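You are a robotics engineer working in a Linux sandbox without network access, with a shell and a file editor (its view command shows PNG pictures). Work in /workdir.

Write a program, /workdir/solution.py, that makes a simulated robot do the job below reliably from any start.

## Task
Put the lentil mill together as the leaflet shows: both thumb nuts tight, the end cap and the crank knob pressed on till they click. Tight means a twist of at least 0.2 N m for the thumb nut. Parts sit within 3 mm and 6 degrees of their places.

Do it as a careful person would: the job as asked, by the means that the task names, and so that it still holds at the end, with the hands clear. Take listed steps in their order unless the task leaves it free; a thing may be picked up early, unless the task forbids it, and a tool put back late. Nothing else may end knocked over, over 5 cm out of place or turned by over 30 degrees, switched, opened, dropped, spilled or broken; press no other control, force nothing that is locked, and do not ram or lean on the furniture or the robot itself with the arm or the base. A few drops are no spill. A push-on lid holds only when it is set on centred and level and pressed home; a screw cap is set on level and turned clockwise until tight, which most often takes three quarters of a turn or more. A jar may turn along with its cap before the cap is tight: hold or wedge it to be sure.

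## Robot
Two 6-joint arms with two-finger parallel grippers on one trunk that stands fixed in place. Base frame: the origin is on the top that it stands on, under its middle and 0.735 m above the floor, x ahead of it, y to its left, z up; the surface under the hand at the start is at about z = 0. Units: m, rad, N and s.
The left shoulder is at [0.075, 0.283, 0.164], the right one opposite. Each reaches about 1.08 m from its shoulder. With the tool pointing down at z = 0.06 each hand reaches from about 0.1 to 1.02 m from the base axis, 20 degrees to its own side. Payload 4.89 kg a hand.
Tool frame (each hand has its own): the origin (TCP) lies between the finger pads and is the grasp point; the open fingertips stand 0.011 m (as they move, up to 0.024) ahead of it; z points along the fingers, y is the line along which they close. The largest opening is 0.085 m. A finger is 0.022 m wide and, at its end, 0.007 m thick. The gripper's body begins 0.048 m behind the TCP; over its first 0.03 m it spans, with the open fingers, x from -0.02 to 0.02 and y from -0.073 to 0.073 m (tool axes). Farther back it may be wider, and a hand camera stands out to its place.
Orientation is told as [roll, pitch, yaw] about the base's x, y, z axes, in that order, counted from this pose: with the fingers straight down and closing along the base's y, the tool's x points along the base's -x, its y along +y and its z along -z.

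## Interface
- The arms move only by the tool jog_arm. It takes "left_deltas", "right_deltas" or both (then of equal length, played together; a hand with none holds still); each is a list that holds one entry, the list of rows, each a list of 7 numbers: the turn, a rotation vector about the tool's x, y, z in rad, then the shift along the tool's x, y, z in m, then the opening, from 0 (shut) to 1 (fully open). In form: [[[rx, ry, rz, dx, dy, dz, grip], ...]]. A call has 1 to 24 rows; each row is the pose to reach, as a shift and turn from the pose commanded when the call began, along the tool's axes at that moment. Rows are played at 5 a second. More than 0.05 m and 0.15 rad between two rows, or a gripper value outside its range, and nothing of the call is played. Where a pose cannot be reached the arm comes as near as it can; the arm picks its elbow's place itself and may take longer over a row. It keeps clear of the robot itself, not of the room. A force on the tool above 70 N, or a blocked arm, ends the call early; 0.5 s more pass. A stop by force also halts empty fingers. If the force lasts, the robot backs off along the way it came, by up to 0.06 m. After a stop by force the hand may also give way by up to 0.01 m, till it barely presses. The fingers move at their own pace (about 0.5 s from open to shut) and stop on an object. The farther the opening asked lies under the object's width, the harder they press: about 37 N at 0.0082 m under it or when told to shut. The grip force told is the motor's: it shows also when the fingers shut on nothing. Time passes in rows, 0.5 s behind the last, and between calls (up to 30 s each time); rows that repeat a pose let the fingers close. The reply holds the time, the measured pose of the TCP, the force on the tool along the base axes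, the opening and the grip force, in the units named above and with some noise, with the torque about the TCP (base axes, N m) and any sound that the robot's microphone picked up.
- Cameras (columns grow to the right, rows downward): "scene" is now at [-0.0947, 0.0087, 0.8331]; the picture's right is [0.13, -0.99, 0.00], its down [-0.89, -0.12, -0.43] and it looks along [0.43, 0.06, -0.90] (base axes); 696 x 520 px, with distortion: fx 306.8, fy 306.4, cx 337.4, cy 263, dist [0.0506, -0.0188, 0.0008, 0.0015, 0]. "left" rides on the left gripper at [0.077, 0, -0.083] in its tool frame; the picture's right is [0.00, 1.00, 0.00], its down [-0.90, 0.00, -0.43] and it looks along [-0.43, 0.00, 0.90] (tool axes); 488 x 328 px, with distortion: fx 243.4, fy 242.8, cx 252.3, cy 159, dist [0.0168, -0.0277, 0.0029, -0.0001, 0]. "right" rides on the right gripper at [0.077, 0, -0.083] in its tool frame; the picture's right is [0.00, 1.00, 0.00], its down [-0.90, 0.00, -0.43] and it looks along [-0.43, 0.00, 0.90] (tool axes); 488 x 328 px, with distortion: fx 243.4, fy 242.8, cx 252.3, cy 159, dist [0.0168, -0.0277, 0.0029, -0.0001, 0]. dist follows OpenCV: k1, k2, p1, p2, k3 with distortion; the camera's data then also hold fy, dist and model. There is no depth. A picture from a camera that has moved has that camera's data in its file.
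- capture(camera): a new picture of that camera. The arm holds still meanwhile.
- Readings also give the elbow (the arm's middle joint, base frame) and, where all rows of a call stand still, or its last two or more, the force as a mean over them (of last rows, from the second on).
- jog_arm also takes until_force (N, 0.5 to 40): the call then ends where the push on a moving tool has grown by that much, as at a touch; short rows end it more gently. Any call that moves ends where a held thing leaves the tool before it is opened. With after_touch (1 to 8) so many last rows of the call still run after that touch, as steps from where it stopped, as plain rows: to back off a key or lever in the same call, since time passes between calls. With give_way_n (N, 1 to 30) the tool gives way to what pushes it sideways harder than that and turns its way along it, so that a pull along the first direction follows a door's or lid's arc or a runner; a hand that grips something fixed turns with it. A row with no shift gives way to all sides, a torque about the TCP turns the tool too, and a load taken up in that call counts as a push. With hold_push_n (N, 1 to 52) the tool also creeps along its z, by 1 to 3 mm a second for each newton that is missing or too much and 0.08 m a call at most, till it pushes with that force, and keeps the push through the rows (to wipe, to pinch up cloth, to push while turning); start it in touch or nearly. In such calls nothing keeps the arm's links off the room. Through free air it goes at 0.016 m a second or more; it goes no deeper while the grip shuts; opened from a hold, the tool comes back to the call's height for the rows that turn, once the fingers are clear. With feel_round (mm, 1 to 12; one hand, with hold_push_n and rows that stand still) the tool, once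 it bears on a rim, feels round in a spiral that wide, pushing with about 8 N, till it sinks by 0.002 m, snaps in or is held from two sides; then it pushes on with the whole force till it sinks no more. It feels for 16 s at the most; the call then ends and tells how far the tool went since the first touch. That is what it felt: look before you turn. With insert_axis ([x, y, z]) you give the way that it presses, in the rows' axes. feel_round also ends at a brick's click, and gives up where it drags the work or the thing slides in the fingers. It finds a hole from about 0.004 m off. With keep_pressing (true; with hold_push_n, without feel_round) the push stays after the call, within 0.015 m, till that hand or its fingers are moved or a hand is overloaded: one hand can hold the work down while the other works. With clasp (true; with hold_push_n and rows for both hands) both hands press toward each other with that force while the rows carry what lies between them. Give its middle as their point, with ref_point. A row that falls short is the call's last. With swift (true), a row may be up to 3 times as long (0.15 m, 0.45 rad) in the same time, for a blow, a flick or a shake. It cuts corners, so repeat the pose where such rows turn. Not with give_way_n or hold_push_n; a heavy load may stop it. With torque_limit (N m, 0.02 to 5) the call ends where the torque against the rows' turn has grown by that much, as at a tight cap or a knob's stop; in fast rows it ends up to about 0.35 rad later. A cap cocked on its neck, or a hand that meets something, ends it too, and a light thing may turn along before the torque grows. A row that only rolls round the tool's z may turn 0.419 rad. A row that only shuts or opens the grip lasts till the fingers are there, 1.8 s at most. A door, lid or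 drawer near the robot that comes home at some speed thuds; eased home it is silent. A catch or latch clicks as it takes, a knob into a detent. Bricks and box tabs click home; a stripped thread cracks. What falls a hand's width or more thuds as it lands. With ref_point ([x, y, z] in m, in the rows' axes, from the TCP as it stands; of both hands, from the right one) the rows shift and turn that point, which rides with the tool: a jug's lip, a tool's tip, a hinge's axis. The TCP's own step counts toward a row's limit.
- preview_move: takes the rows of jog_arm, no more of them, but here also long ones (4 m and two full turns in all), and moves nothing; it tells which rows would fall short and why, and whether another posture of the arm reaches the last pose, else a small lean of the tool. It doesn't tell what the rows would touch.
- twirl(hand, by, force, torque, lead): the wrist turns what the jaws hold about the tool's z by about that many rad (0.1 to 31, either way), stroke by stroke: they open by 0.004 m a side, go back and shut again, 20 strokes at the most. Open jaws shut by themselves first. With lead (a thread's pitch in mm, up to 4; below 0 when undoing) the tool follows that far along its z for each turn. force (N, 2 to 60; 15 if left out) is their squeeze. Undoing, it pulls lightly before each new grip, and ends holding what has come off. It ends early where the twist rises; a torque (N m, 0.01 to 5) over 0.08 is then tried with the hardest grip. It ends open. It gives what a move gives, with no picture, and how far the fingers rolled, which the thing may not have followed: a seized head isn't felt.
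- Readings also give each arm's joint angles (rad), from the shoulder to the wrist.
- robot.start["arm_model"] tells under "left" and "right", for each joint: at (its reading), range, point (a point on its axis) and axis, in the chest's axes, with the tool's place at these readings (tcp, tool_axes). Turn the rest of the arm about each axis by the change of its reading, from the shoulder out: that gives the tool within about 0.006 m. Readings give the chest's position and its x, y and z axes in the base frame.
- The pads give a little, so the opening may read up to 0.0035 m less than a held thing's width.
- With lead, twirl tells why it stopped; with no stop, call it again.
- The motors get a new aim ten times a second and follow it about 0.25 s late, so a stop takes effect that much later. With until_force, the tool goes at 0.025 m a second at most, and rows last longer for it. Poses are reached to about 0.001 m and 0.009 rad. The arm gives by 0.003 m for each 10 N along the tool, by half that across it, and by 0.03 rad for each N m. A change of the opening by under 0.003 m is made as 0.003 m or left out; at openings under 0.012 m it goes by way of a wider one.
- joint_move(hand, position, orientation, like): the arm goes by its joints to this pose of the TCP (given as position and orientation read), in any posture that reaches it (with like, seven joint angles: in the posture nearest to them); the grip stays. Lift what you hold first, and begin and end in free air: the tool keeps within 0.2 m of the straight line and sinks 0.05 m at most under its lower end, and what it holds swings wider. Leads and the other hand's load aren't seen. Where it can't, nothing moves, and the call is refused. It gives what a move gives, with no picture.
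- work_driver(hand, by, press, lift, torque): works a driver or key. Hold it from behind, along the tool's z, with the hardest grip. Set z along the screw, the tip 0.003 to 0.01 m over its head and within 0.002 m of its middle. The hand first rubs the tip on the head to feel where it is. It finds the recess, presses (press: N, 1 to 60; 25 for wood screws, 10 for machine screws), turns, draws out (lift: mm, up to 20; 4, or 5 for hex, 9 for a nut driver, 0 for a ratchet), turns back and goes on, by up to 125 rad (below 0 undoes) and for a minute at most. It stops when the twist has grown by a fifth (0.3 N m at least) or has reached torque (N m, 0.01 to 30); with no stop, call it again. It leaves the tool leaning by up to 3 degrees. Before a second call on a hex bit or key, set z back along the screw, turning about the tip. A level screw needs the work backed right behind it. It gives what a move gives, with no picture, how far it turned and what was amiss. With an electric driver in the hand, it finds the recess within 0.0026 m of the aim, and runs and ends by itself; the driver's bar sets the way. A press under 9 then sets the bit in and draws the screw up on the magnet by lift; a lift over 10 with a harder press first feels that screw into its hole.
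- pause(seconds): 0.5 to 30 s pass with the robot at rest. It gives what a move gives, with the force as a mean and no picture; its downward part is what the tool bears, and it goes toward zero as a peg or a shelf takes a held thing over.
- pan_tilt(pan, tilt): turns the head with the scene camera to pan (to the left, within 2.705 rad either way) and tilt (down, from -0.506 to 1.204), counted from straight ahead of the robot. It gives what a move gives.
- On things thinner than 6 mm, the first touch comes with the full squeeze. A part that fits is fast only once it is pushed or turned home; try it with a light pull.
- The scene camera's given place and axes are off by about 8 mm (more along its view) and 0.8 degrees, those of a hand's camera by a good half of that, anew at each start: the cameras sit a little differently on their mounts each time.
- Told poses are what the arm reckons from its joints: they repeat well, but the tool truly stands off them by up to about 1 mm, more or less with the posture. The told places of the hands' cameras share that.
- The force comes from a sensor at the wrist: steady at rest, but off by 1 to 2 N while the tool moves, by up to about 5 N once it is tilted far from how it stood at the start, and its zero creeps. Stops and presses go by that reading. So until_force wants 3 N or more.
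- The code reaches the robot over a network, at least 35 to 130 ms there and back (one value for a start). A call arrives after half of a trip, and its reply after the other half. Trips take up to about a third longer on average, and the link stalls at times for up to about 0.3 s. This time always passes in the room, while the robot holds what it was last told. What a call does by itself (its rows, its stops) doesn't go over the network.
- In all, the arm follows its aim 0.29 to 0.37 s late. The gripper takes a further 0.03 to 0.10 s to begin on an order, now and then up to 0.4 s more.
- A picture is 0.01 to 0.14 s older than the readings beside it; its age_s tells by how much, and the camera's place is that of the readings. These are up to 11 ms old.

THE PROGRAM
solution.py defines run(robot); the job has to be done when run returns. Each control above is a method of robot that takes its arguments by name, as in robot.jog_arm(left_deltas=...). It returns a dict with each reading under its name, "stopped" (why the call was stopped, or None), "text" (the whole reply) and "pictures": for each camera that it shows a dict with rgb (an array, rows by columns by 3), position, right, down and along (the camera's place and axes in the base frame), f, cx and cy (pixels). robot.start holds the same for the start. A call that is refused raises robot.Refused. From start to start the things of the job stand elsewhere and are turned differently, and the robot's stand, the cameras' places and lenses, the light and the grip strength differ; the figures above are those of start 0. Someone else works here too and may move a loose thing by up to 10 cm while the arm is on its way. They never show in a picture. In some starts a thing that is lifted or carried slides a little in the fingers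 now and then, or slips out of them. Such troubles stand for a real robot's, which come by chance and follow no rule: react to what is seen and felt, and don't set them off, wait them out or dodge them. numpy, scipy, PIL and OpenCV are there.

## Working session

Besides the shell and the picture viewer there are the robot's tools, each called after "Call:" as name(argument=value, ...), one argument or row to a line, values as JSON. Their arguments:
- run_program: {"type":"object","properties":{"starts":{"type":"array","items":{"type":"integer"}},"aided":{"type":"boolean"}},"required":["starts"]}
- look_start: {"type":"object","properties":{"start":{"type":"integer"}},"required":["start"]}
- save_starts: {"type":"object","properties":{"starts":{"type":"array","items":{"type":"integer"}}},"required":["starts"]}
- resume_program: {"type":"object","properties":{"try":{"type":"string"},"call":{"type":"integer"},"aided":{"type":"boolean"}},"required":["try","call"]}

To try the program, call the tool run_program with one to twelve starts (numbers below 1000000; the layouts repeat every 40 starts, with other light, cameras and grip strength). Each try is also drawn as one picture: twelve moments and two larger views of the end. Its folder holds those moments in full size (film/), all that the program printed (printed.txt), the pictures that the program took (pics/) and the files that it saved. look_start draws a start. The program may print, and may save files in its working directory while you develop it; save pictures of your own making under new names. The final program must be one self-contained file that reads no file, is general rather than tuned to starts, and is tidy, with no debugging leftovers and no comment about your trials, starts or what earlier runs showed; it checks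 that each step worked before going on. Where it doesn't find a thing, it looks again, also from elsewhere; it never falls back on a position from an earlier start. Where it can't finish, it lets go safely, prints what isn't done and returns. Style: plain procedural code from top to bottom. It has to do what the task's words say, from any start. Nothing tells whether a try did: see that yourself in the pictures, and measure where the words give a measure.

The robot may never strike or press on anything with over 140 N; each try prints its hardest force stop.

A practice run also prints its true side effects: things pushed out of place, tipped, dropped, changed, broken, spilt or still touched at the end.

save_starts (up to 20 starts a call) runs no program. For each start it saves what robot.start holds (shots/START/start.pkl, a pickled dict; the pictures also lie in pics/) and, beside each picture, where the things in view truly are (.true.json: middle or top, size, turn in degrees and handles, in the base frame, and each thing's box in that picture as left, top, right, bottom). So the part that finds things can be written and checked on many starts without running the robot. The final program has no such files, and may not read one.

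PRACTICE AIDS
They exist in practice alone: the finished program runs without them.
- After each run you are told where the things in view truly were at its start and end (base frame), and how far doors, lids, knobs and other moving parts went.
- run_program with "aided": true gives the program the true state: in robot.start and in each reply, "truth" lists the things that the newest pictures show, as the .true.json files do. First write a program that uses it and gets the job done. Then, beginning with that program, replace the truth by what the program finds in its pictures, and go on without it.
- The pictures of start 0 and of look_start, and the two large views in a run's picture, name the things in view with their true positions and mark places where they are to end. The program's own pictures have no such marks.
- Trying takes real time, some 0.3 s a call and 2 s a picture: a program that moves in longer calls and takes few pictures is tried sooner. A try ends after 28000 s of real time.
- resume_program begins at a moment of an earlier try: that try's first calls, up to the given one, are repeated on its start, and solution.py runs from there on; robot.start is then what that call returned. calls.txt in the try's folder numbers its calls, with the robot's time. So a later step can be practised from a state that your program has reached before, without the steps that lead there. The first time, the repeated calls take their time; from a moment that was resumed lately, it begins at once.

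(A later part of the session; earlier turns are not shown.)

```bash
cd /workdir; ls; ls dev tools; wc -l dev/*.py
```

```text
__pycache__
dev
pics
resume.txt
runs
shots
solution.py
start0
tools
dev:
00_head.py
10_solid.py
11_models.py
12_rest.py
20_arm.py
25_world.py
30_move.py
40_see.py
42_search.py
45_look.py
46_find.py
47_survey.py
50_grasp.py
60_handle.py
70_steps.py
base.py
ex1.py
ex2.py
ex3.py
kin0.py
x_data.py
x_drop.py
x_lib.py
x_m0.py
x_m1.py
x_m2.py
x_m3.py
x_m4.py
x_m5.py
x_m6.py
x_m7.py
x_m8.py
x_prev.py
x_res.py
x_run.py
x_s.py
x_survey.py

tools:
build.sh
cal.py
closeups.py
cmp.py
det.py
digest.py
dims.py
ed.py
fake.py
fitbody.py
fitbody2.py
fitparts.py
geo.py
mont.py
mounts.pkl
mounts2.pkl
off.py
plan.py
pushes.py
rests.py
see.py
short.pkl
t1.py
t10.py
t11.py
t12.py
t13.py
t14.py
t15.py
t16.py
t17.py
t18.py
t19.py
t2.py
t20.py
t21.py
t22.py
t23.py
t24.py
t3.py
t4.py
t5.py
t6.py
t7.py
t8.py
t9.py
tab.py
tab2.py
truth.py
two.sh
worlds.pkl
   102 dev/00_head.py
    92 dev/10_solid.py
    92 dev/11_models.py
     9 dev/12_rest.py
   126 dev/20_arm.py
   113 dev/25_world.py
   214 dev/30_move.py
   244 dev/40_see.py
   200 dev/42_search.py
   105 dev/45_look.py
   161 dev/46_find.py
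   117 dev/47_survey.py
   116 dev/50_grasp.py
   217 dev/60_handle.py
   434 dev/70_steps.py
    49 dev/base.py
    19 dev/ex1.py
    28 dev/ex2.py
    21 dev/ex3.py
    10 dev/kin0.py
    55 dev/x_data.py
    32 dev/x_drop.py
    34 dev/x_lib.py
    44 dev/x_m0.py
    69 dev/x_m1.py
    24 dev/x_m2.py
     9 dev/x_m3.py
    44 dev/x_m4.py
    29 dev/x_m5.py
    33 dev/x_m6.py
    40 dev/x_m7.py
    14 dev/x_m8.py
    21 dev/x_prev.py
    13 dev/x_res.py
    18 dev/x_run.py
     2 dev/x_s.py
    47 dev/x_survey.py
  2997 total
```

```bash
cd /workdir; cat dev/00_head.py dev/10_solid.py dev/11_models.py dev/12_rest.py
```

```text
"""Assembles the lentil mill: drawer, spindle, cone, ring, hopper, nuts, sleeve, crank, knob, cap.

Every part is described by a small solid model. The models are matched to the hand cameras'
pictures to find the parts, and they serve as obstacles when grasps and routes are chosen.
Lengths are in metres unless a name or a comment says mm; a pose is a 4 x 4 matrix.
"""
import functools
import itertools
import math
from types import SimpleNamespace

import cv2
import numpy as np
from scipy import ndimage
from scipy.spatial import ConvexHull
from scipy.spatial.transform import Rotation

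MM = 0.001
HANDS = ("left", "right")

# What the program knows while it runs.
now = SimpleNamespace()


class Failed(Exception):
    """A step did not work."""


def whim(count):
    """Small random costs that make a step go another way each time that it is tried again."""
    return now.chance.uniform(0, 0.25 * now.attempt, count)


# ---------------------------------------------------------------------------------------------
# Poses
# ---------------------------------------------------------------------------------------------

def shift(x=0.0, y=0.0, z=0.0):
    pose = np.eye(4)
    pose[:3, 3] = x, y, z
    return pose


def turn(axis, angle):
    """The turn about "x", "y" or "z"; an array of angles gives an array of poses."""
    angle = np.asarray(angle, float)
    i, j = {"x": (1, 2), "y": (2, 0), "z": (0, 1)}[axis]
    pose = np.broadcast_to(np.eye(4), angle.shape + (4, 4)).copy()
    pose[..., i, i] = pose[..., j, j] = np.cos(angle)
    pose[..., j, i] = np.sin(angle)
    pose[..., i, j] = -np.sin(angle)
    return pose


def nudge(step):
    """The pose of a step: a rotation vector and then a shift."""
    pose = shift(*step[3:6])
    pose[:3, :3] = Rotation.from_rotvec(step[:3]).as_matrix()
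    return pose


def inverse(pose):
    return np.linalg.inv(pose)


def step_between(start, end):
    """The turn and the shift from one pose to another, in the axes of the first."""
    change = inverse(start) @ end
    return np.r_[Rotation.from_matrix(change[:3, :3]).as_rotvec(), change[:3, 3]]


def apply(pose, points):
    return np.asarray(points) @ pose[:3, :3].T + pose[:3, 3]


def unit(vectors):
    return vectors / (np.linalg.norm(vectors, axis=-1, keepdims=True) + 1e-12)


def wrap(angle, period=2 * math.pi):
    return (angle + period / 2) % period - period / 2


def heading(pose):
    return math.atan2(pose[1, 0], pose[0, 0])


def lean(pose):
    """The angle between a pose's z and the vertical."""
    return math.acos(min(1.0, max(-1.0, pose[2, 2])))


def straight(start, end, spacing=0.01):
    """Poses along the straight way from start to end, both included."""
    step = step_between(start, end)
    count = max(1, math.ceil(max(np.linalg.norm(step[3:]), 0.2 * np.linalg.norm(step[:3])) / spacing))
    return np.array([start @ nudge(step * k / count) for k in range(count + 1)])


DOWN = turn("y", math.pi)


# ---------------------------------------------------------------------------------------------
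# Solid models. Sizes in this section are in mm.
# ---------------------------------------------------------------------------------------------

def circle(radius, x=0.0, y=0.0, sides=24, phase=0.0):
    angles = phase + np.arange(sides) * 2 * math.pi / sides
    return np.c_[x + radius * np.cos(angles), y + radius * np.sin(angles)]


def hexagon(across_flats):
    """A hexagon with two of its flats facing along x."""
    return circle(across_flats / math.sqrt(3), sides=6, phase=math.pi / 6)


def rectangle(x0, x1, y0, y1):
    return np.array([(x0, y0), (x1, y0), (x1, y1), (x0, y1)], float)


def level(outline, z):
    return np.c_[outline, np.full(len(outline), float(z))]


def prism(outline, z0, z1):
    return np.vstack([level(outline, z0), level(outline, z1)])


def block(x0, x1, y0, y1, z0, z1):
    return prism(rectangle(x0, x1, y0, y1), z0, z1)


def lathe(*profile, x=0.0, y=0.0):
    """A convex solid of revolution through (radius, height) pairs."""
    return np.vstack([level(circle(radius, x, y), z) for radius, z in profile])


def lying(solid):
    """The solid with its y and z exchanged."""
    return solid[:, [0, 2, 1]]


def on_top(outline, z):
    return level(outline, z), (0, 0, 1)


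def underneath(outline, z):
    return level(outline, z), (0, 0, -1)


def model(solids, marks=(), spacing=1.5, symmetry=1, reversible=False, rests=(), grips=()):
    """A thing made of convex solids, with marks: outlines on its faces, such as rims of holes.

    It holds points along all edges (with the normals of the two faces that meet there), some points
    inside, the planes of each solid, and a box or cylinder round each solid. Its rests are the ways
    in which it can lie other than upright, each given as a turn (degrees) about x and about y.
    """
    edges, planes, bounds = [], [], []
    for corners in solids:
        hull = ConvexHull(corners)
        normals = hull.equations[:, :3]
        for face, (triangle, neighbours) in enumerate(zip(hull.simplices, hull.neighbors)):
            for k, neighbour in enumerate(neighbours):
                if neighbour > face and normals[face] @ normals[neighbour] < 0.9999:
                    edges.append((*corners[np.delete(triangle, k)], normals[face], normals[neighbour]))
        planes.append(np.unique(hull.equations.round(4), axis=0) * [1, 1, 1, MM])
        low, high = corners.min(axis=0), corners.max(axis=0)
        middle, half = (low + high) / 2, (high - low) / 2
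        reach = np.linalg.norm((corners - middle)[:, :2], axis=1).max()
        is_round = reach < 1.17 * half[:2].min()
        bounds.append((middle * MM, (np.array([reach, reach, half[2]]) if is_round else half) * MM, is_round))
    for outline, normal in marks:
        edges += [(a, b, normal, normal) for a, b in zip(outline, np.roll(outline, 1, axis=0))]
    start, end, first, second = np.array(edges, float).transpose(1, 0, 2)
    length = np.linalg.norm(end - start, axis=1)
    count = np.maximum(1, np.round(length / spacing)).astype(int)
    edge = np.repeat(np.arange(len(count)), count)
    share = np.concatenate([(np.arange(n) + 0.5) / n for n in count])
    bend = (first * second).sum(axis=1)
    corners = np.vstack(solids) * MM
    middle = (corners.min(axis=0) + corners.max(axis=0)) / 2
    trials = np.random.default_rng(0).uniform(corners.min(axis=0), corners.max(axis=0), (2000, 3))
    inside = trials[np.any([(trials @ p[:, :3].T + p[:, 3]).max(axis=1) < -MM for p in planes], axis=0)][:32]
    rests = [turn("x", x) @ turn("y", y) @ shift(*-middle) for x, y in np.radians([(0, 0), *rests])]
    return SimpleNamespace(
        points=(start[edge] + share[:, None] * (end - start)[edge]) * MM, tangents=unit(end - start)[edge],
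        first=first[edge], second=second[edge], sharp=((bend < 0.8) | (bend > 0.9999))[edge],
        lengths=(length / count)[edge] * MM, planes=np.vstack(planes), bounds=bounds,
        plane_starts=np.cumsum([0] + [len(p) for p in planes[:-1]]), solids=[solid * MM for solid in solids],
        corners=corners[ConvexHull(corners).vertices], middle=middle, inside=inside,
        radius=np.linalg.norm(corners - middle, axis=1).max(), symmetry=symmetry, reversible=reversible,
        rests=np.array([shift(z=-apply(rest, corners)[:, 2].min()) @ rest for rest in rests]), grips=grips)


def grip(width, low, high, turns=(0,), half=0.0, y=0.0):
    """Where fingers can hold a part: on two sides a width apart, from height low to high.

    They close along the part's y, turned by one of the turns (degrees) and as its symmetry allows.
    Flat sides reach half to either side of the middle; round ones are touched along a line.
    """
    frames = shift(0, y * MM, (low + high) / 2 * MM) @ turn("z", np.radians(turns))
    return SimpleNamespace(width=width * MM, frames=frames, half=np.array([half, (high - low) / 2]) * MM,
                           tilts=range(-165, 181, 15))


def end_grip(length, half, middle=(0, 0), tilts=range(0, 60, 15)):
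    """Where fingers can hold a lying part by its two ends, which reach half along x and y from their middle."""
    frames = shift(*np.array([*middle, length / 2]) * MM) @ turn("x", np.radians([90, -90]))
    return SimpleNamespace(width=length * MM, frames=frames, half=np.ones(2) * half * MM, tilts=tilts)


# Each frame has z up as assembled. The body's x runs from stud to stud, its y away from the slot.
# The symmetry is the number of turns about z that leave a part as it is (ROUND for any turn).
ROUND = 24
MODELS = {
    "body": model(
        [block(-95, 95, -100, 60, 0, 6), block(-85, 85, -50, 50, 6, 68.4), prism(hexagon(60), 68.4, 76.6),
         *[lathe((7.9, 68.4), (7.9, 94.3), x=x) for x in (-71, 71)],
         *[lathe((3, 94.3), (3, 111.3), x=x) for x in (-71, 71)]],
        [on_top(hexagon(50.7), 76.6), (lying(level(rectangle(-28.6, 28.6, 8, 45.6), -50)), (0, -1, 0))],
        spacing=3),
    "drawer": model(
        [block(-28, 28, 0, 88, 0, 36), block(-30, 30, -6.7, 0, 0, 41.7), lying(lathe((4, -14), (4, -6.7), y=24)),
         lying(lathe((6.3, -25.6), (7.8, -24.1), (7.8, -15.6), (6.3, -14.1), y=24))],
        [on_top(rectangle(-23.8, 23.8, 4.2, 83.8), 36)], spacing=2.5,
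        rests=[(-90, 0), (0, 91), (0, -91), (184, 0)],
        grips=[*[grip(56, 4, 36, (90, 270), half=14, y=y) for y in (19, 44)],
               *[end_grip(36, (2, 14), (x, 30), range(-135, 136, 15)) for x in (-26, 26)]]),
    "spindle": model(
        [lathe((4, 0), (4, 15)), lathe((8, 15), (8, 19)), prism(hexagon(9), 19, 109.3),
         lathe((3.4, 109.3), (3.4, 121), (2.4, 122))], symmetry=6, rests=[(92, 0), (0, 92)],
        grips=[grip(9, 68, 92, [30], half=2.5), grip(9, 48, 72, [30], half=2.5), grip(10, 60, 84, [0, 15, 45])]),
    "cone": model(
        [lathe((16.5, 0), (16.5, 9.4), (9.7, 23.2))], [on_top(hexagon(9.2), 23.2), underneath(hexagon(9.6), 0)],
        symmetry=6, rests=[(0, 90), (0, 116), (0, 180)], grips=[grip(33, 0, 9.4, range(0, 60, 15)), end_grip(23.2, 6)]),
    "ring": model(
        [prism(hexagon(50), 0, 26)], [on_top(circle(21.4), 26), underneath(circle(21.4), 0)],
        spacing=2, symmetry=6, reversible=True, rests=[(0, 90)], grips=[grip(50, 10, 26, [30], half=14)]),
    "hopper": model(
        [prism([(83, 12), (28, 28), (-28, 28), (-83, 12), (-83, -12), (-28, -28), (28, -28), (83, -12)], 0, 5),
         lathe((24.8, 5), (34, 28), (34, 44))],
        [on_top(circle(30.3), 44), on_top(circle(10.8), 44), on_top(circle(7), 44),
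         on_top(circle(3.2, 71, sides=12), 5), on_top(circle(3.2, -71, sides=12), 5)],
        spacing=2.5, symmetry=2, rests=[(78, 0), (180, 0)], grips=[grip(68, 28, 44, range(0, 180, 15))]),
    "nut": model(
        [lathe((7, 0), (7, 14.5)), lathe((12.4, 14.5), (12.4, 24), (10.8, 26.5))], [underneath(circle(3.8), 0)],
        symmetry=ROUND, rests=[(0, 70), (0, 90), (0, 180)],
        grips=[grip(24.6, 14.5, 24.5), grip(14, 0, 12), end_grip(26.5, 5)]),
    "sleeve": model(
        [lathe((9, 0), (9, 12))], [on_top(circle(5.9), 12), underneath(circle(5.9), 0)],
        symmetry=ROUND, reversible=True, rests=[(0, 90)], grips=[grip(18, 0, 12), end_grip(12, 6)]),
    "crank": model(
        [lathe((10, 0), (10, 12)), block(0, 75, -5.9, 5.9, 0, 6.8), lathe((9, 0), (9, 7.4), x=75),
         lathe((3.8, 7.4), (3.8, 21), x=75)], [on_top(hexagon(9.5), 12), underneath(hexagon(9.5), 0)],
        rests=[(90, 0), (-90, 0), (0, 186)], grips=[grip(20, 0, 12, range(0, 360, 15))]),
    "knob": model(
        [lathe((9, 0), (9.2, 20)), lathe((8.2, 14.2), (13.6, 24), (13.6, 34), (9, 40))], [underneath(circle(4.2), 0)],
        symmetry=ROUND, rests=[(0, 79), (0, 90), (0, 180)], grips=[grip(27, 24, 34), end_grip(40, 6)]),
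    "cap": model(
        [lathe((8, 0), (8, 16), (5, 19))], [underneath(circle(4), 0)],
        symmetry=ROUND, rests=[(0, 90), (0, 135), (0, 180)], grips=[grip(16, 0, 16), end_grip(19, 5)]),
    "holder": model([lathe((13, 0), (13, 15))], symmetry=ROUND),
    "board": model([block(-135, 135, -150, 150, 0, 10)], spacing=6, symmetry=2),
    "leaflet": model(
        [np.array([(x, y, z) for x in (-210, 210) for y, z in ((0, 0), (134, 265), (193, 0))], float)], spacing=6),
    "clutter": model([block(130, 700, -900, 900, 0, 135),
                      lying(prism([(490, 0), (625, 270), (740, 270), (740, 0)], -900, 900))], spacing=100),
}

# Where each part belongs, in the body's frame.
SEATS = {
    "drawer": shift(0, -0.05, 0.008), "spindle": shift(z=0.0525), "cone": shift(z=0.0715), "ring": shift(z=0.068),
    "hopper": shift(z=0.094), "nut 1": shift(-0.071, 0, 0.099), "nut 2": shift(0.071, 0, 0.099),
    "sleeve": shift(z=0.138), "crank": shift(z=0.15), "knob": shift(0.075, 0, 0.1575), "cap": shift(z=0.162),
}


def kind_of(name):
    """Things of one kind are named by the kind and a number, as "nut 2"."""
    return name.split()[0]


def model_of(name):
    return MODELS[kind_of(name)]


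def alike(name, pose):
    """All poses in which a part is as it is at this one."""
    shape = model_of(name)
    poses = pose @ turn("z", np.arange(shape.symmetry) * 2 * math.pi / shape.symmetry)
    if shape.reversible:
        poses = np.concatenate([poses, poses @ shift(z=2 * shape.middle[2]) @ turn("x", math.pi)])
    return poses
```

```bash
cd /workdir; cat dev/20_arm.py dev/25_world.py dev/30_move.py
```

```text
# ---------------------------------------------------------------------------------------------
# The arms: kinematics and clearance. The left arm is the mirror image of the right one.
# ---------------------------------------------------------------------------------------------

SHOULDER = np.array([0.06, -0.42, 0.164])
UPPER_ARM, FOREARM, WRIST, SIDE_STEP, HAND_LENGTH = 0.425, 0.392, 0.1, 0.134, 0.242
JOINT_LOW = np.array([-2.0, -1.5, 0.35, -1.0, 0.25, -2.95])
JOINT_HIGH = np.array([2.0, 1.8, 2.84, 4.6, 2.85, 2.95])
PARKED = np.array([[0.3, -0.15, 0.8, 0.85, 2.15, 0.0], [0.2, 0.0, 0.6, 0.8, 2.15, 0.0]])
MIRROR = np.diag([1.0, -1.0, 1.0, 1.0])
FULL_OPENING = 0.085


def mirrored(hand, poses):
    return MIRROR @ poses @ MIRROR if hand == "left" else poses


def link_frames(hand, joints):
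    """The frames of turret, upper arm, forearm, wrist and tool for rows of joint angles."""
    turret = shift(*SHOULDER) @ turn("z", joints[:, 0])
    upper = turret @ turn("y", joints[:, 1])
    fore = upper @ shift(z=UPPER_ARM) @ turn("y", joints[:, 2])
    wrist = fore @ shift(0, SIDE_STEP, FOREARM) @ turn("y", -joints[:, 3])
    tool = (wrist @ shift(x=WRIST) @ turn("x", math.pi / 2 - joints[:, 4]) @ DOWN
            @ turn("z", joints[:, 5]) @ shift(z=HAND_LENGTH))
    return [mirrored(hand, frame) for frame in (turret, upper, fore, wrist, tool)]


def joints_for(hand, poses):
    """Joint angles (elbow up, wrist unflipped) for tool poses, and which of them are in range."""
    poses = mirrored(hand, poses)
    centre = poses[:, :3, 3] - HAND_LENGTH * poses[:, :3, 2] - SHOULDER
    radius = np.maximum(np.hypot(centre[:, 0], centre[:, 1]), 1e-6)
    pan = np.arctan2(centre[:, 1], centre[:, 0]) - np.arcsin(np.minimum(1, SIDE_STEP / radius))
    local = turn("z", -pan) @ poses @ DOWN
    pitch = np.arctan2(local[:, 0, 2], local[:, 2, 2])
    sway = np.arcsin(np.clip(-local[:, 1, 2], -1, 1))
    spin = -np.arctan2(local[:, 1, 0], local[:, 1, 1])
    out = np.sqrt(np.maximum(radius ** 2 - SIDE_STEP ** 2, 0)) - WRIST * np.cos(pitch)
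    up = centre[:, 2] + WRIST * np.sin(pitch)
    bend = (out ** 2 + up ** 2 - UPPER_ARM ** 2 - FOREARM ** 2) / (2 * UPPER_ARM * FOREARM)
    elbow = np.arccos(np.clip(bend, -1, 1))
    lift = np.arctan2(out, up) - np.arctan2(FOREARM * np.sin(elbow), UPPER_ARM + FOREARM * np.cos(elbow))
    joints = np.stack([pan, lift, elbow, lift + elbow - pitch, math.pi / 2 - sway, spin], axis=1)
    fits = (radius > SIDE_STEP + 0.02) & np.all((joints > JOINT_LOW) & (joints < JOINT_HIGH), axis=1)
    return joints, fits


def beads(start, end, radius, count):
    """A row of spheres (x, y, z, radius), given in mm."""
    return np.c_[np.linspace(start, end, count), np.full(count, radius)] * MM


# Spheres round the turret, the upper arm, the forearm, the wrist and the last joint.
LINK_SPHERES = [
    np.vstack([beads((0, 0, -140), (0, 0, -140), 78, 1), beads((0, 0, -90), (0, 0, 25), 66, 4),
               beads((0, 60, 0), (0, 150, 0), 86, 3)]),
    np.vstack([beads((0, 138, 70), (0, 138, 360), 58, 7), beads((0, 155, 425), (0, 0, 425), 68, 4)]),
    np.vstack([beads((0, 7, 70), (0, 7, 340), 46, 8), beads((0, -20, 392), (0, 60, 392), 46, 3)]),
    beads((-25, 0, 0), (50, 0, 0), 46, 3),
    beads((0, 0, -265), (0, 0, -165), 45, 4),
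]
MAST_SPHERES = np.vstack([beads((0, 0, 30), (0, 0, 30), 58, 1), beads((65, 0, 95), (-70, 0, 95), 42, 4),
                          beads((5, 0, 130), (-110, 0, 800), 34, 20), beads((-110, 0, 830), (-110, 0, 830), 90, 1)])


def fingertip(opening):
    """How far the fingertips stand ahead of the tool's origin at this opening."""
    swing = 0.0377 - (FULL_OPENING - opening) / 2
    return math.sqrt(0.0572 ** 2 - swing ** 2) - 0.0325


@functools.lru_cache(maxsize=64)
def hand_spheres(opening):
    """Spheres round the gripper and its camera, in the tool's frame."""
    pad, tip = opening / 2 / MM, fingertip(opening) / MM
    shut = 1 - opening / FULL_OPENING
    finger = [beads((x, pad + 3.5, tip - 3.5), (x, pad + 3.5, tip - 31), 3.6, 5) for x in (-7.5, 0, 7.5)]
    finger += [beads((-11, pad + y, tip), (11, pad + y, tip), 0, 2) for y in (0, 7)]
    finger += [beads((x, pad + 8, tip - 12), (x, pad + 8, tip - 36), 6.5, 3) for x in (-5, 5)]
    finger += [beads((x, pad + 10, tip - 50), (x, 16, -64), 11, 4) for x in (-8, 8)]
    finger += [beads((0, pad + 22, tip - 52), (0, 58 - 6 * shut, -82 + 20 * shut), 12, 4)]
    finger = np.vstack(finger)
    body = [beads((0, -18, -68), (0, 18, -68), 21, 3), beads((0, -24, -92), (0, 24, -92), 22, 2),
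            beads((0, 0, -128), (0, 0, -128), 42, 1), beads((24, -12, -110), (24, 12, -110), 16, 2),
            beads((-42, -8, -100), (-42, 8, -100), 22, 2), beads((80, -9, -98), (80, 9, -98), 19, 2),
            beads((45, 0, -118), (62, 0, -108), 11, 2)]
    return np.vstack([finger, finger * [1, -1, 1, 1], *body])


def placed(frames, spheres):
    """The spheres as they lie for each of the frames."""
    centres = spheres[:, :3] @ frames[:, :3, :3].transpose(0, 2, 1) + frames[:, None, :3, 3]
    return np.concatenate([centres, np.broadcast_to(spheres[:, 3:], centres.shape[:2] + (1,))], axis=2)


def arm_spheres(hand, joints):
    side = [1, -1 if hand == "left" else 1, 1, 1]
    return [placed(frame, spheres * side) for frame, spheres in zip(link_frames(hand, joints), LINK_SPHERES)]


def sphere_gap(first, second):
    """The least gap between two sets of spheres, for each row of the first."""
    a, b = first[..., :3], second[..., :3]
    square = (a * a).sum(-1)[:, :, None] + (b * b).sum(-1)[:, None, :] - 2 * a @ b.transpose(0, 2, 1)
    return (np.sqrt(np.maximum(square, 0)) - first[:, :, None, 3] - second[:, None, :, 3]).min(axis=(1, 2))


def robot_gap(hand, joints, poses):
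    """How far the arm stays from itself, from the mast and from the other arm."""
    turret, upper, fore, wrist, last = arm_spheres(hand, joints)
    gripper = placed(poses, hand_spheres(FULL_OPENING)[COARSE_HAND])
    far_end = np.concatenate([wrist, last, gripper], axis=1)
    other = other_hand(hand)
    others = [*arm_spheres(other, joint_angles(other)[None]),
              placed(tool_pose(other)[None], hand_spheres(FULL_OPENING)[COARSE_HAND])]
    moving = np.concatenate([upper, fore, far_end], axis=1)
    return np.min([sphere_gap(far_end, np.concatenate([turret, upper], axis=1)) - 0.019,
                   sphere_gap(gripper, fore) - 0.018,
                   sphere_gap(moving, MAST_SPHERES[None]),
                   sphere_gap(moving, np.concatenate(others, axis=1)) - 0.02], axis=0)


COARSE_HAND = hand_spheres(FULL_OPENING)[:, 3] > 0.005


# ---------------------------------------------------------------------------------------------
# Clearance from the room and from the things on the table
# ---------------------------------------------------------------------------------------------

TABLE_WIDTH, BACK_WALL, BOARD_TOP = 1.38, 0.76, 0.01


def bound_gap(points, half, is_round):
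    """The distance of points from a box or an upright cylinder that is centred on the origin."""
    if is_round:
        outside = np.stack([np.hypot(points[..., 0], points[..., 1]) - half[0], np.abs(points[..., 2]) - half[2]], -1)
    else:
        outside = np.abs(points) - half
    return np.linalg.norm(np.maximum(outside, 0), axis=-1) + np.minimum(outside.max(axis=-1), 0)


def thing_gap(spheres, name, pose):
    """The least gap between each row of spheres and one thing, told exactly up to 5 cm."""
    shape = model_of(name)
    points = apply(inverse(pose), spheres[..., :3])
    near = np.linalg.norm(points - shape.middle, axis=-1) - spheres[..., 3] < shape.radius + 0.05
    gap = np.full(near.shape, 0.05)
    if near.any():
        points, radii = points[near], spheres[..., 3][near]
        gaps = []
        for bound, planes in zip(shape.bounds, np.split(shape.planes, shape.plane_starts[1:])):
            rough = bound_gap(points - bound[0], *bound[1:]) - radii
            close = rough < (0.05 if len(planes) < 9 else 0.006)
            exact = (points[close] @ planes[:, :3].T + planes[:, 3]).max(axis=1) - radii[close]
            rough[close] = np.maximum(rough[close], exact)
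            gaps.append(rough)
        gap[near] = np.min(gaps, axis=0)
    return gap.min(axis=1)


def room_gap(spheres, skip=()):
    """The least gap between each row of spheres and the table, the walls and the things."""
    x, y, z, radius = np.moveaxis(spheres, -1, 0)
    walls = np.minimum(BACK_WALL - x, max(0.53, now.table_middle + TABLE_WIDTH / 2 + 0.01) - y)
    gaps = [(np.minimum(z, walls) - radius).min(axis=1, initial=0.05)]
    low, high = (spheres[..., :3] - spheres[..., 3:]).min(axis=(0, 1)), (spheres[..., :3] + spheres[..., 3:]).max(axis=(0, 1))
    for name, pose in now.things.items():
        corners = apply(pose, model_of(name).corners)
        if name not in skip and np.maximum(corners.min(axis=0) - high, low - corners.max(axis=0)).max() < 0.05:
            gaps.append(thing_gap(spheres, name, pose))
    if not now.surveyed:
        gaps.append(thing_gap(spheres, "clutter", np.eye(4)))
    return np.min(gaps, axis=0)


def things_at(points, depth):
    """The names of the things in which one of the points lies deeper than depth."""
    spheres = np.c_[points, np.zeros(len(points))][None]
    return [name for name, pose in now.things.items() if thing_gap(spheres, name, pose)[0] < -depth]


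def off_edge(board, points):
    """How far points lie outside the edge of a board, seen from above."""
    return (np.abs(apply(inverse(now.things[board]), points)) - model_of(board).bounds[0][1])[:, :2].max(axis=1)


def boards():
    return [name for name in now.things if kind_of(name) == "board"]


def load_spheres(name):
    """Points all over a part, as spheres without a radius."""
    shape = model_of(name)
    points = shape.points[::max(1, len(shape.points) // 120)]
    return np.c_[points, np.zeros(len(points))]


def hovering(name, pose):
    """How far a part at this pose is from resting on something; below 0 if it is sunk in the table or a board.

    Near a board's edge both the board and the table will do.
    """
    corners = apply(pose, model_of(name).corners)
    outside = np.min([off_edge(board, corners) for board in boards()], axis=0)
    least, most = ((corners[:, 2] - BOARD_TOP * (outside < margin)).min() for margin in (0.004, -0.004))
    if least > 0.012:
        least = min(least, room_gap(placed(pose[None], load_spheres(name)), [name])[0])
    return min(max(0.0, least), most)


def arm_gap(hand, poses, skip=()):
    """How much room the arm behind the gripper has to spare at each pose; -1 if out of reach."""
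    joints, fits = joints_for(hand, poses)
    gap = np.full(len(poses), -1.0)
    if fits.any():
        links = np.concatenate(arm_spheres(hand, joints[fits])[1:], axis=1)
        gap[fits] = np.minimum(robot_gap(hand, joints[fits], poses[fits]), room_gap(links, skip) - 0.015)
    return gap


def hand_gap(poses, opening, skip=()):
    return room_gap(placed(poses, hand_spheres(opening)), skip)


def gaps_at(hand, poses):
    """For each pose, the least gap of the hand with its load, and the room that the arm has to spare."""
    load = now.load[hand]
    skip = [load.name] if load else []
    gap = hand_gap(poses, load.width if load else now.opening[hand], skip)
    if load:
        gap = np.minimum(gap, room_gap(placed(poses @ load.in_hand, load_spheres(load.name)), skip))
    return np.c_[gap, arm_gap(hand, poses, skip)]


def is_free(hand, pose, gap=0.012):
    return (gaps_at(hand, pose[None]) > [gap, 0.002]).all()


# ---------------------------------------------------------------------------------------------
# Moving
# ---------------------------------------------------------------------------------------------

def other_hand(hand):
    return "left" if hand == "right" else "right"


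def tool_pose(hand):
    pose = shift(*now.reading[hand + "_position"])
    pose[:3, :3] = Rotation.from_euler("xyz", now.reading[hand + "_orientation"]).as_matrix()
    return pose @ DOWN


def joint_angles(hand):
    return np.delete(now.reading[hand + "_joint angles"], 2)


def record(reply):
    now.reading.update(reply)
    now.heard += str(reply.get("heard") or "")
    for hand, load in now.load.items():
        if load:
            now.things[load.name] = tool_pose(hand) @ load.in_hand
    return reply


def force_on(hand):
    return np.array(now.reading[hand + "_force"])


def deltas(hand, steps):
    return {hand + "_deltas": [[[*map(float, step), now.opening[hand] / FULL_OPENING] for step in steps]]}


def play(hand, steps, **options):
    """Plays steps from the commanded pose, kept in now.aim; tells whether an asked limit ended them."""
    way = [now.aim[hand] @ nudge(step) for step in [np.zeros(6), *steps]]
    stopped = record(now.robot.jog_arm(**deltas(hand, steps), **options))["stopped"]
    now.aim[hand] = tool_pose(hand) if stopped else way[-1]
    now.parked.discard(hand)
    if stopped and not (options and any(word in stopped for word in ("asked", "torque", "twist"))):
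        if "blocked" in stopped:
            retreat(hand, way)
        raise Failed(f"the {hand} arm stopped: {stopped}")
    return bool(stopped)


def retreat(hand, way):
    """Takes a blocked arm a little back along the way that it came."""
    now.bumps += 1
    reached = np.argmin([np.linalg.norm(pose - now.aim[hand]) for pose in way])
    back = straight(now.aim[hand], way[max(0, reached - 2)], 0.015)[1:25]
    record(now.robot.jog_arm(**deltas(hand, [step_between(now.aim[hand], pose) for pose in back])))
    now.aim[hand] = tool_pose(hand)


def jog(hand, poses, **options):
    return play(hand, [step_between(now.aim[hand], pose) for pose in poses], **options)


def set_grip(hand, opening):
    now.opening[hand] = opening
    jog(hand, [now.aim[hand]])


def feel_to(hand, goal, force, pace=0.002):
    """Goes straight towards a pose, by pace a row, and tells whether a push stopped the hand."""
    path = straight(now.aim[hand], goal, pace)[1:]
    return any(jog(hand, part, until_force=force) for part in np.array_split(path, math.ceil(len(path) / 24)))


def follow(hand, path, speed=1.0):
    """Moves along a finely spaced path, starting and stopping softly."""
    steps = np.array([step_between(a, b) for a, b in zip(path, path[1:])])
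    joint_steps = np.abs(np.diff(joints_for(hand, path)[0], axis=0)).max(axis=1)
    cost = np.max([np.linalg.norm(steps[:, 3:], axis=1) / 0.04, np.linalg.norm(steps[:, :3], axis=1) / 0.12,
                   np.minimum(joint_steps, 0.3) / 0.2], axis=0) / speed
    clock = np.r_[0, np.cumsum(cost + 1e-9)]
    legs = math.ceil(clock[-1] / 19)
    for leg in range(legs):
        span = clock[-1] / legs
        count = math.ceil(span) + 2
        pace = np.minimum(1, np.minimum(np.arange(1, count + 1), np.arange(count, 0, -1)) / 2.0)
        moments = span * (leg + np.cumsum(pace) / pace.sum())
        where = np.interp(moments, clock, np.arange(len(clock)))
        whole = np.minimum(where.astype(int), len(steps) - 1)
        poses = [path[k] @ nudge(steps[k] * share) for k, share in zip(whole, where - whole)]
        jog(hand, poses + poses[-1:])
    for _ in range(2):
        error = step_between(now.aim[hand], tool_pose(hand))
        if np.linalg.norm(error[3:]) < 0.008:
            now.aim[hand] = now.aim[hand] @ nudge(0.3 * error)
            return
        log("late", error * 1000, force_on(hand), joint_angles(hand))
        record(now.robot.pause(seconds=0.5))
    now.aim[hand] = tool_pose(hand)
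    raise Failed(f"the {hand} arm fell short")


def go_straight(hand, goal, speed=1.0):
    follow(hand, straight(now.aim[hand], goal), speed)


def by_joints(hand, start, end):
    """The tool's poses while all joints run evenly from one pose to the other."""
    first, last = joints_for(hand, np.array([start, end]))[0]
    count = max(1, math.ceil(np.abs(last - first).max() / 0.035))
    return link_frames(hand, np.linspace(first, last, count + 1))[-1]


def raised(pose, height):
    return shift(z=max(0.0, height - pose[2, 3])) @ pose


def routes(hand, start, goal):
    """Ways from start to goal, the plain ones first."""
    yield straight(start, goal)
    yield by_joints(hand, start, goal)
    for back in (0.0, 0.04):
        leave, arrive = start @ shift(z=-back), goal @ shift(z=-back)
        for height in (0.08, 0.13, 0.18, 0.23, 0.28, 0.34):
            up, over = raised(leave, height), raised(arrive, height)
            for middle in (by_joints(hand, up, over), straight(up, over)):
                yield np.concatenate([straight(start, leave), straight(leave, up), middle,
                                      straight(over, arrive), straight(arrive, goal)])
    chance = np.random.default_rng(0)
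    for _ in range(120):
        leave, arrive = [raised(pose @ shift(z=-chance.uniform(0, 0.08)), chance.uniform(0.03, 0.3))
                         for pose in (start, goal)]
        joints = joints_for(hand, np.array([leave, arrive]))[0]
        mix = chance.uniform(0, 1, 6)
        via = link_frames(hand, (mix * joints[0] + (1 - mix) * joints[1] + chance.normal(0, 0.3, 6))[None])[-1][0]
        via = raised(via, 0.15)
        yield np.concatenate([straight(start, leave), by_joints(hand, leave, via), by_joints(hand, via, arrive),
                              straight(arrive, goal)])


def is_clear(hand, path, ends, room):
    """Whether a path leaves the hand this much room; near its ends it need only be as clear as they are."""
    joints, fits = joints_for(hand, path)
    steps = np.abs(np.diff(joints, axis=0)).max(axis=1)
    way = np.r_[0, np.cumsum(steps)][:, None]
    if not fits[way[:, 0] > 0.15].all() or steps.max() > 0.3:
        return False
    need = np.minimum(ends[0] + 0.08 * np.maximum(0, way - 0.1), ends[1] + 0.08 * np.maximum(0, way[-1] - way - 0.1))
    path, need = path[fits], np.minimum(need - 0.002, [room, room / 2 - 0.001])[fits]
    return all((gaps_at(hand, path[k::5]) >= need[k::5]).all() for k in (0, 2, 4, 1, 3) if k < len(path))


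def robot_agrees(hand, path):
    """Whether the robot's own guard lets the arm follow a path."""
    steps = [np.zeros(6)]
    for pose in path[np.linspace(0, len(path) - 1, 25)[1:].round().astype(int)]:
        step = step_between(now.aim[hand], pose)
        if np.linalg.norm(step[:3] - steps[-1][:3]) > math.pi:
            step[:3] -= 2 * math.pi * unit(step[:3])
        steps.append(step)
    try:
        return "fall short" not in now.robot.preview_move(**deltas(hand, steps[1:]))["text"]
    except now.robot.Refused:
        return False


def way_to(hand, goal, rooms=(0.018, 0.007, 0.002)):
    """A path to the pose that touches nothing, with as much room as can be had, or None.

    After each bump another one is taken.
    """
    start = tool_pose(hand)
    ends = gaps_at(hand, np.array([start, goal]))
    ends[0, 1] = max(ends[0, 1], -0.03)
    if ends[1].min() < 0:
        return None
    clear = (path for room in rooms for path in routes(hand, start, goal) if is_clear(hand, path, ends, room))
    doubtful = []
    for path in itertools.islice(clear, now.bumps % 4, 7):
        if arm_gap(hand, path).min() > 0.015 or robot_agrees(hand, path):
            return path
        doubtful.append(path)
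    return max(doubtful, key=lambda path: arm_gap(hand, path).mean(), default=None)


def travel(hand, *goals):
    """Takes the hand to the first of the poses to which there is a clear way."""
    for goal in goals:
        if (path := way_to(hand, goal)) is not None:
            return follow(hand, path, 0.8 if now.load[hand] else 1.0)
    raise Failed(f"there is no clear way for the {hand} arm")


def park(hand):
    """Raises an arm high above its shoulder, where it hides nothing and is in nobody's way."""
    if hand not in now.parked:
        travel(hand, *link_frames(hand, PARKED)[-1])
        now.parked.add(hand)


def clear_hands():
    for hand in sorted(HANDS, key=lambda hand: -abs(tool_pose(hand)[1, 3])):
        park(hand)


def hands_for(point):
    """Gives the hands in turn, each once the other is out of its way.

    One whose camera sees comes first, and else the nearer one; on every third try it is the other way round.
    """
    hands = sorted(HANDS if point[1] > now.table_middle / 2 else HANDS[::-1], key=lambda hand: hand in now.blind)
    for hand in hands[::-1] if now.attempt % 3 == 2 else hands:
        park(other_hand(hand))
        yield hand
```

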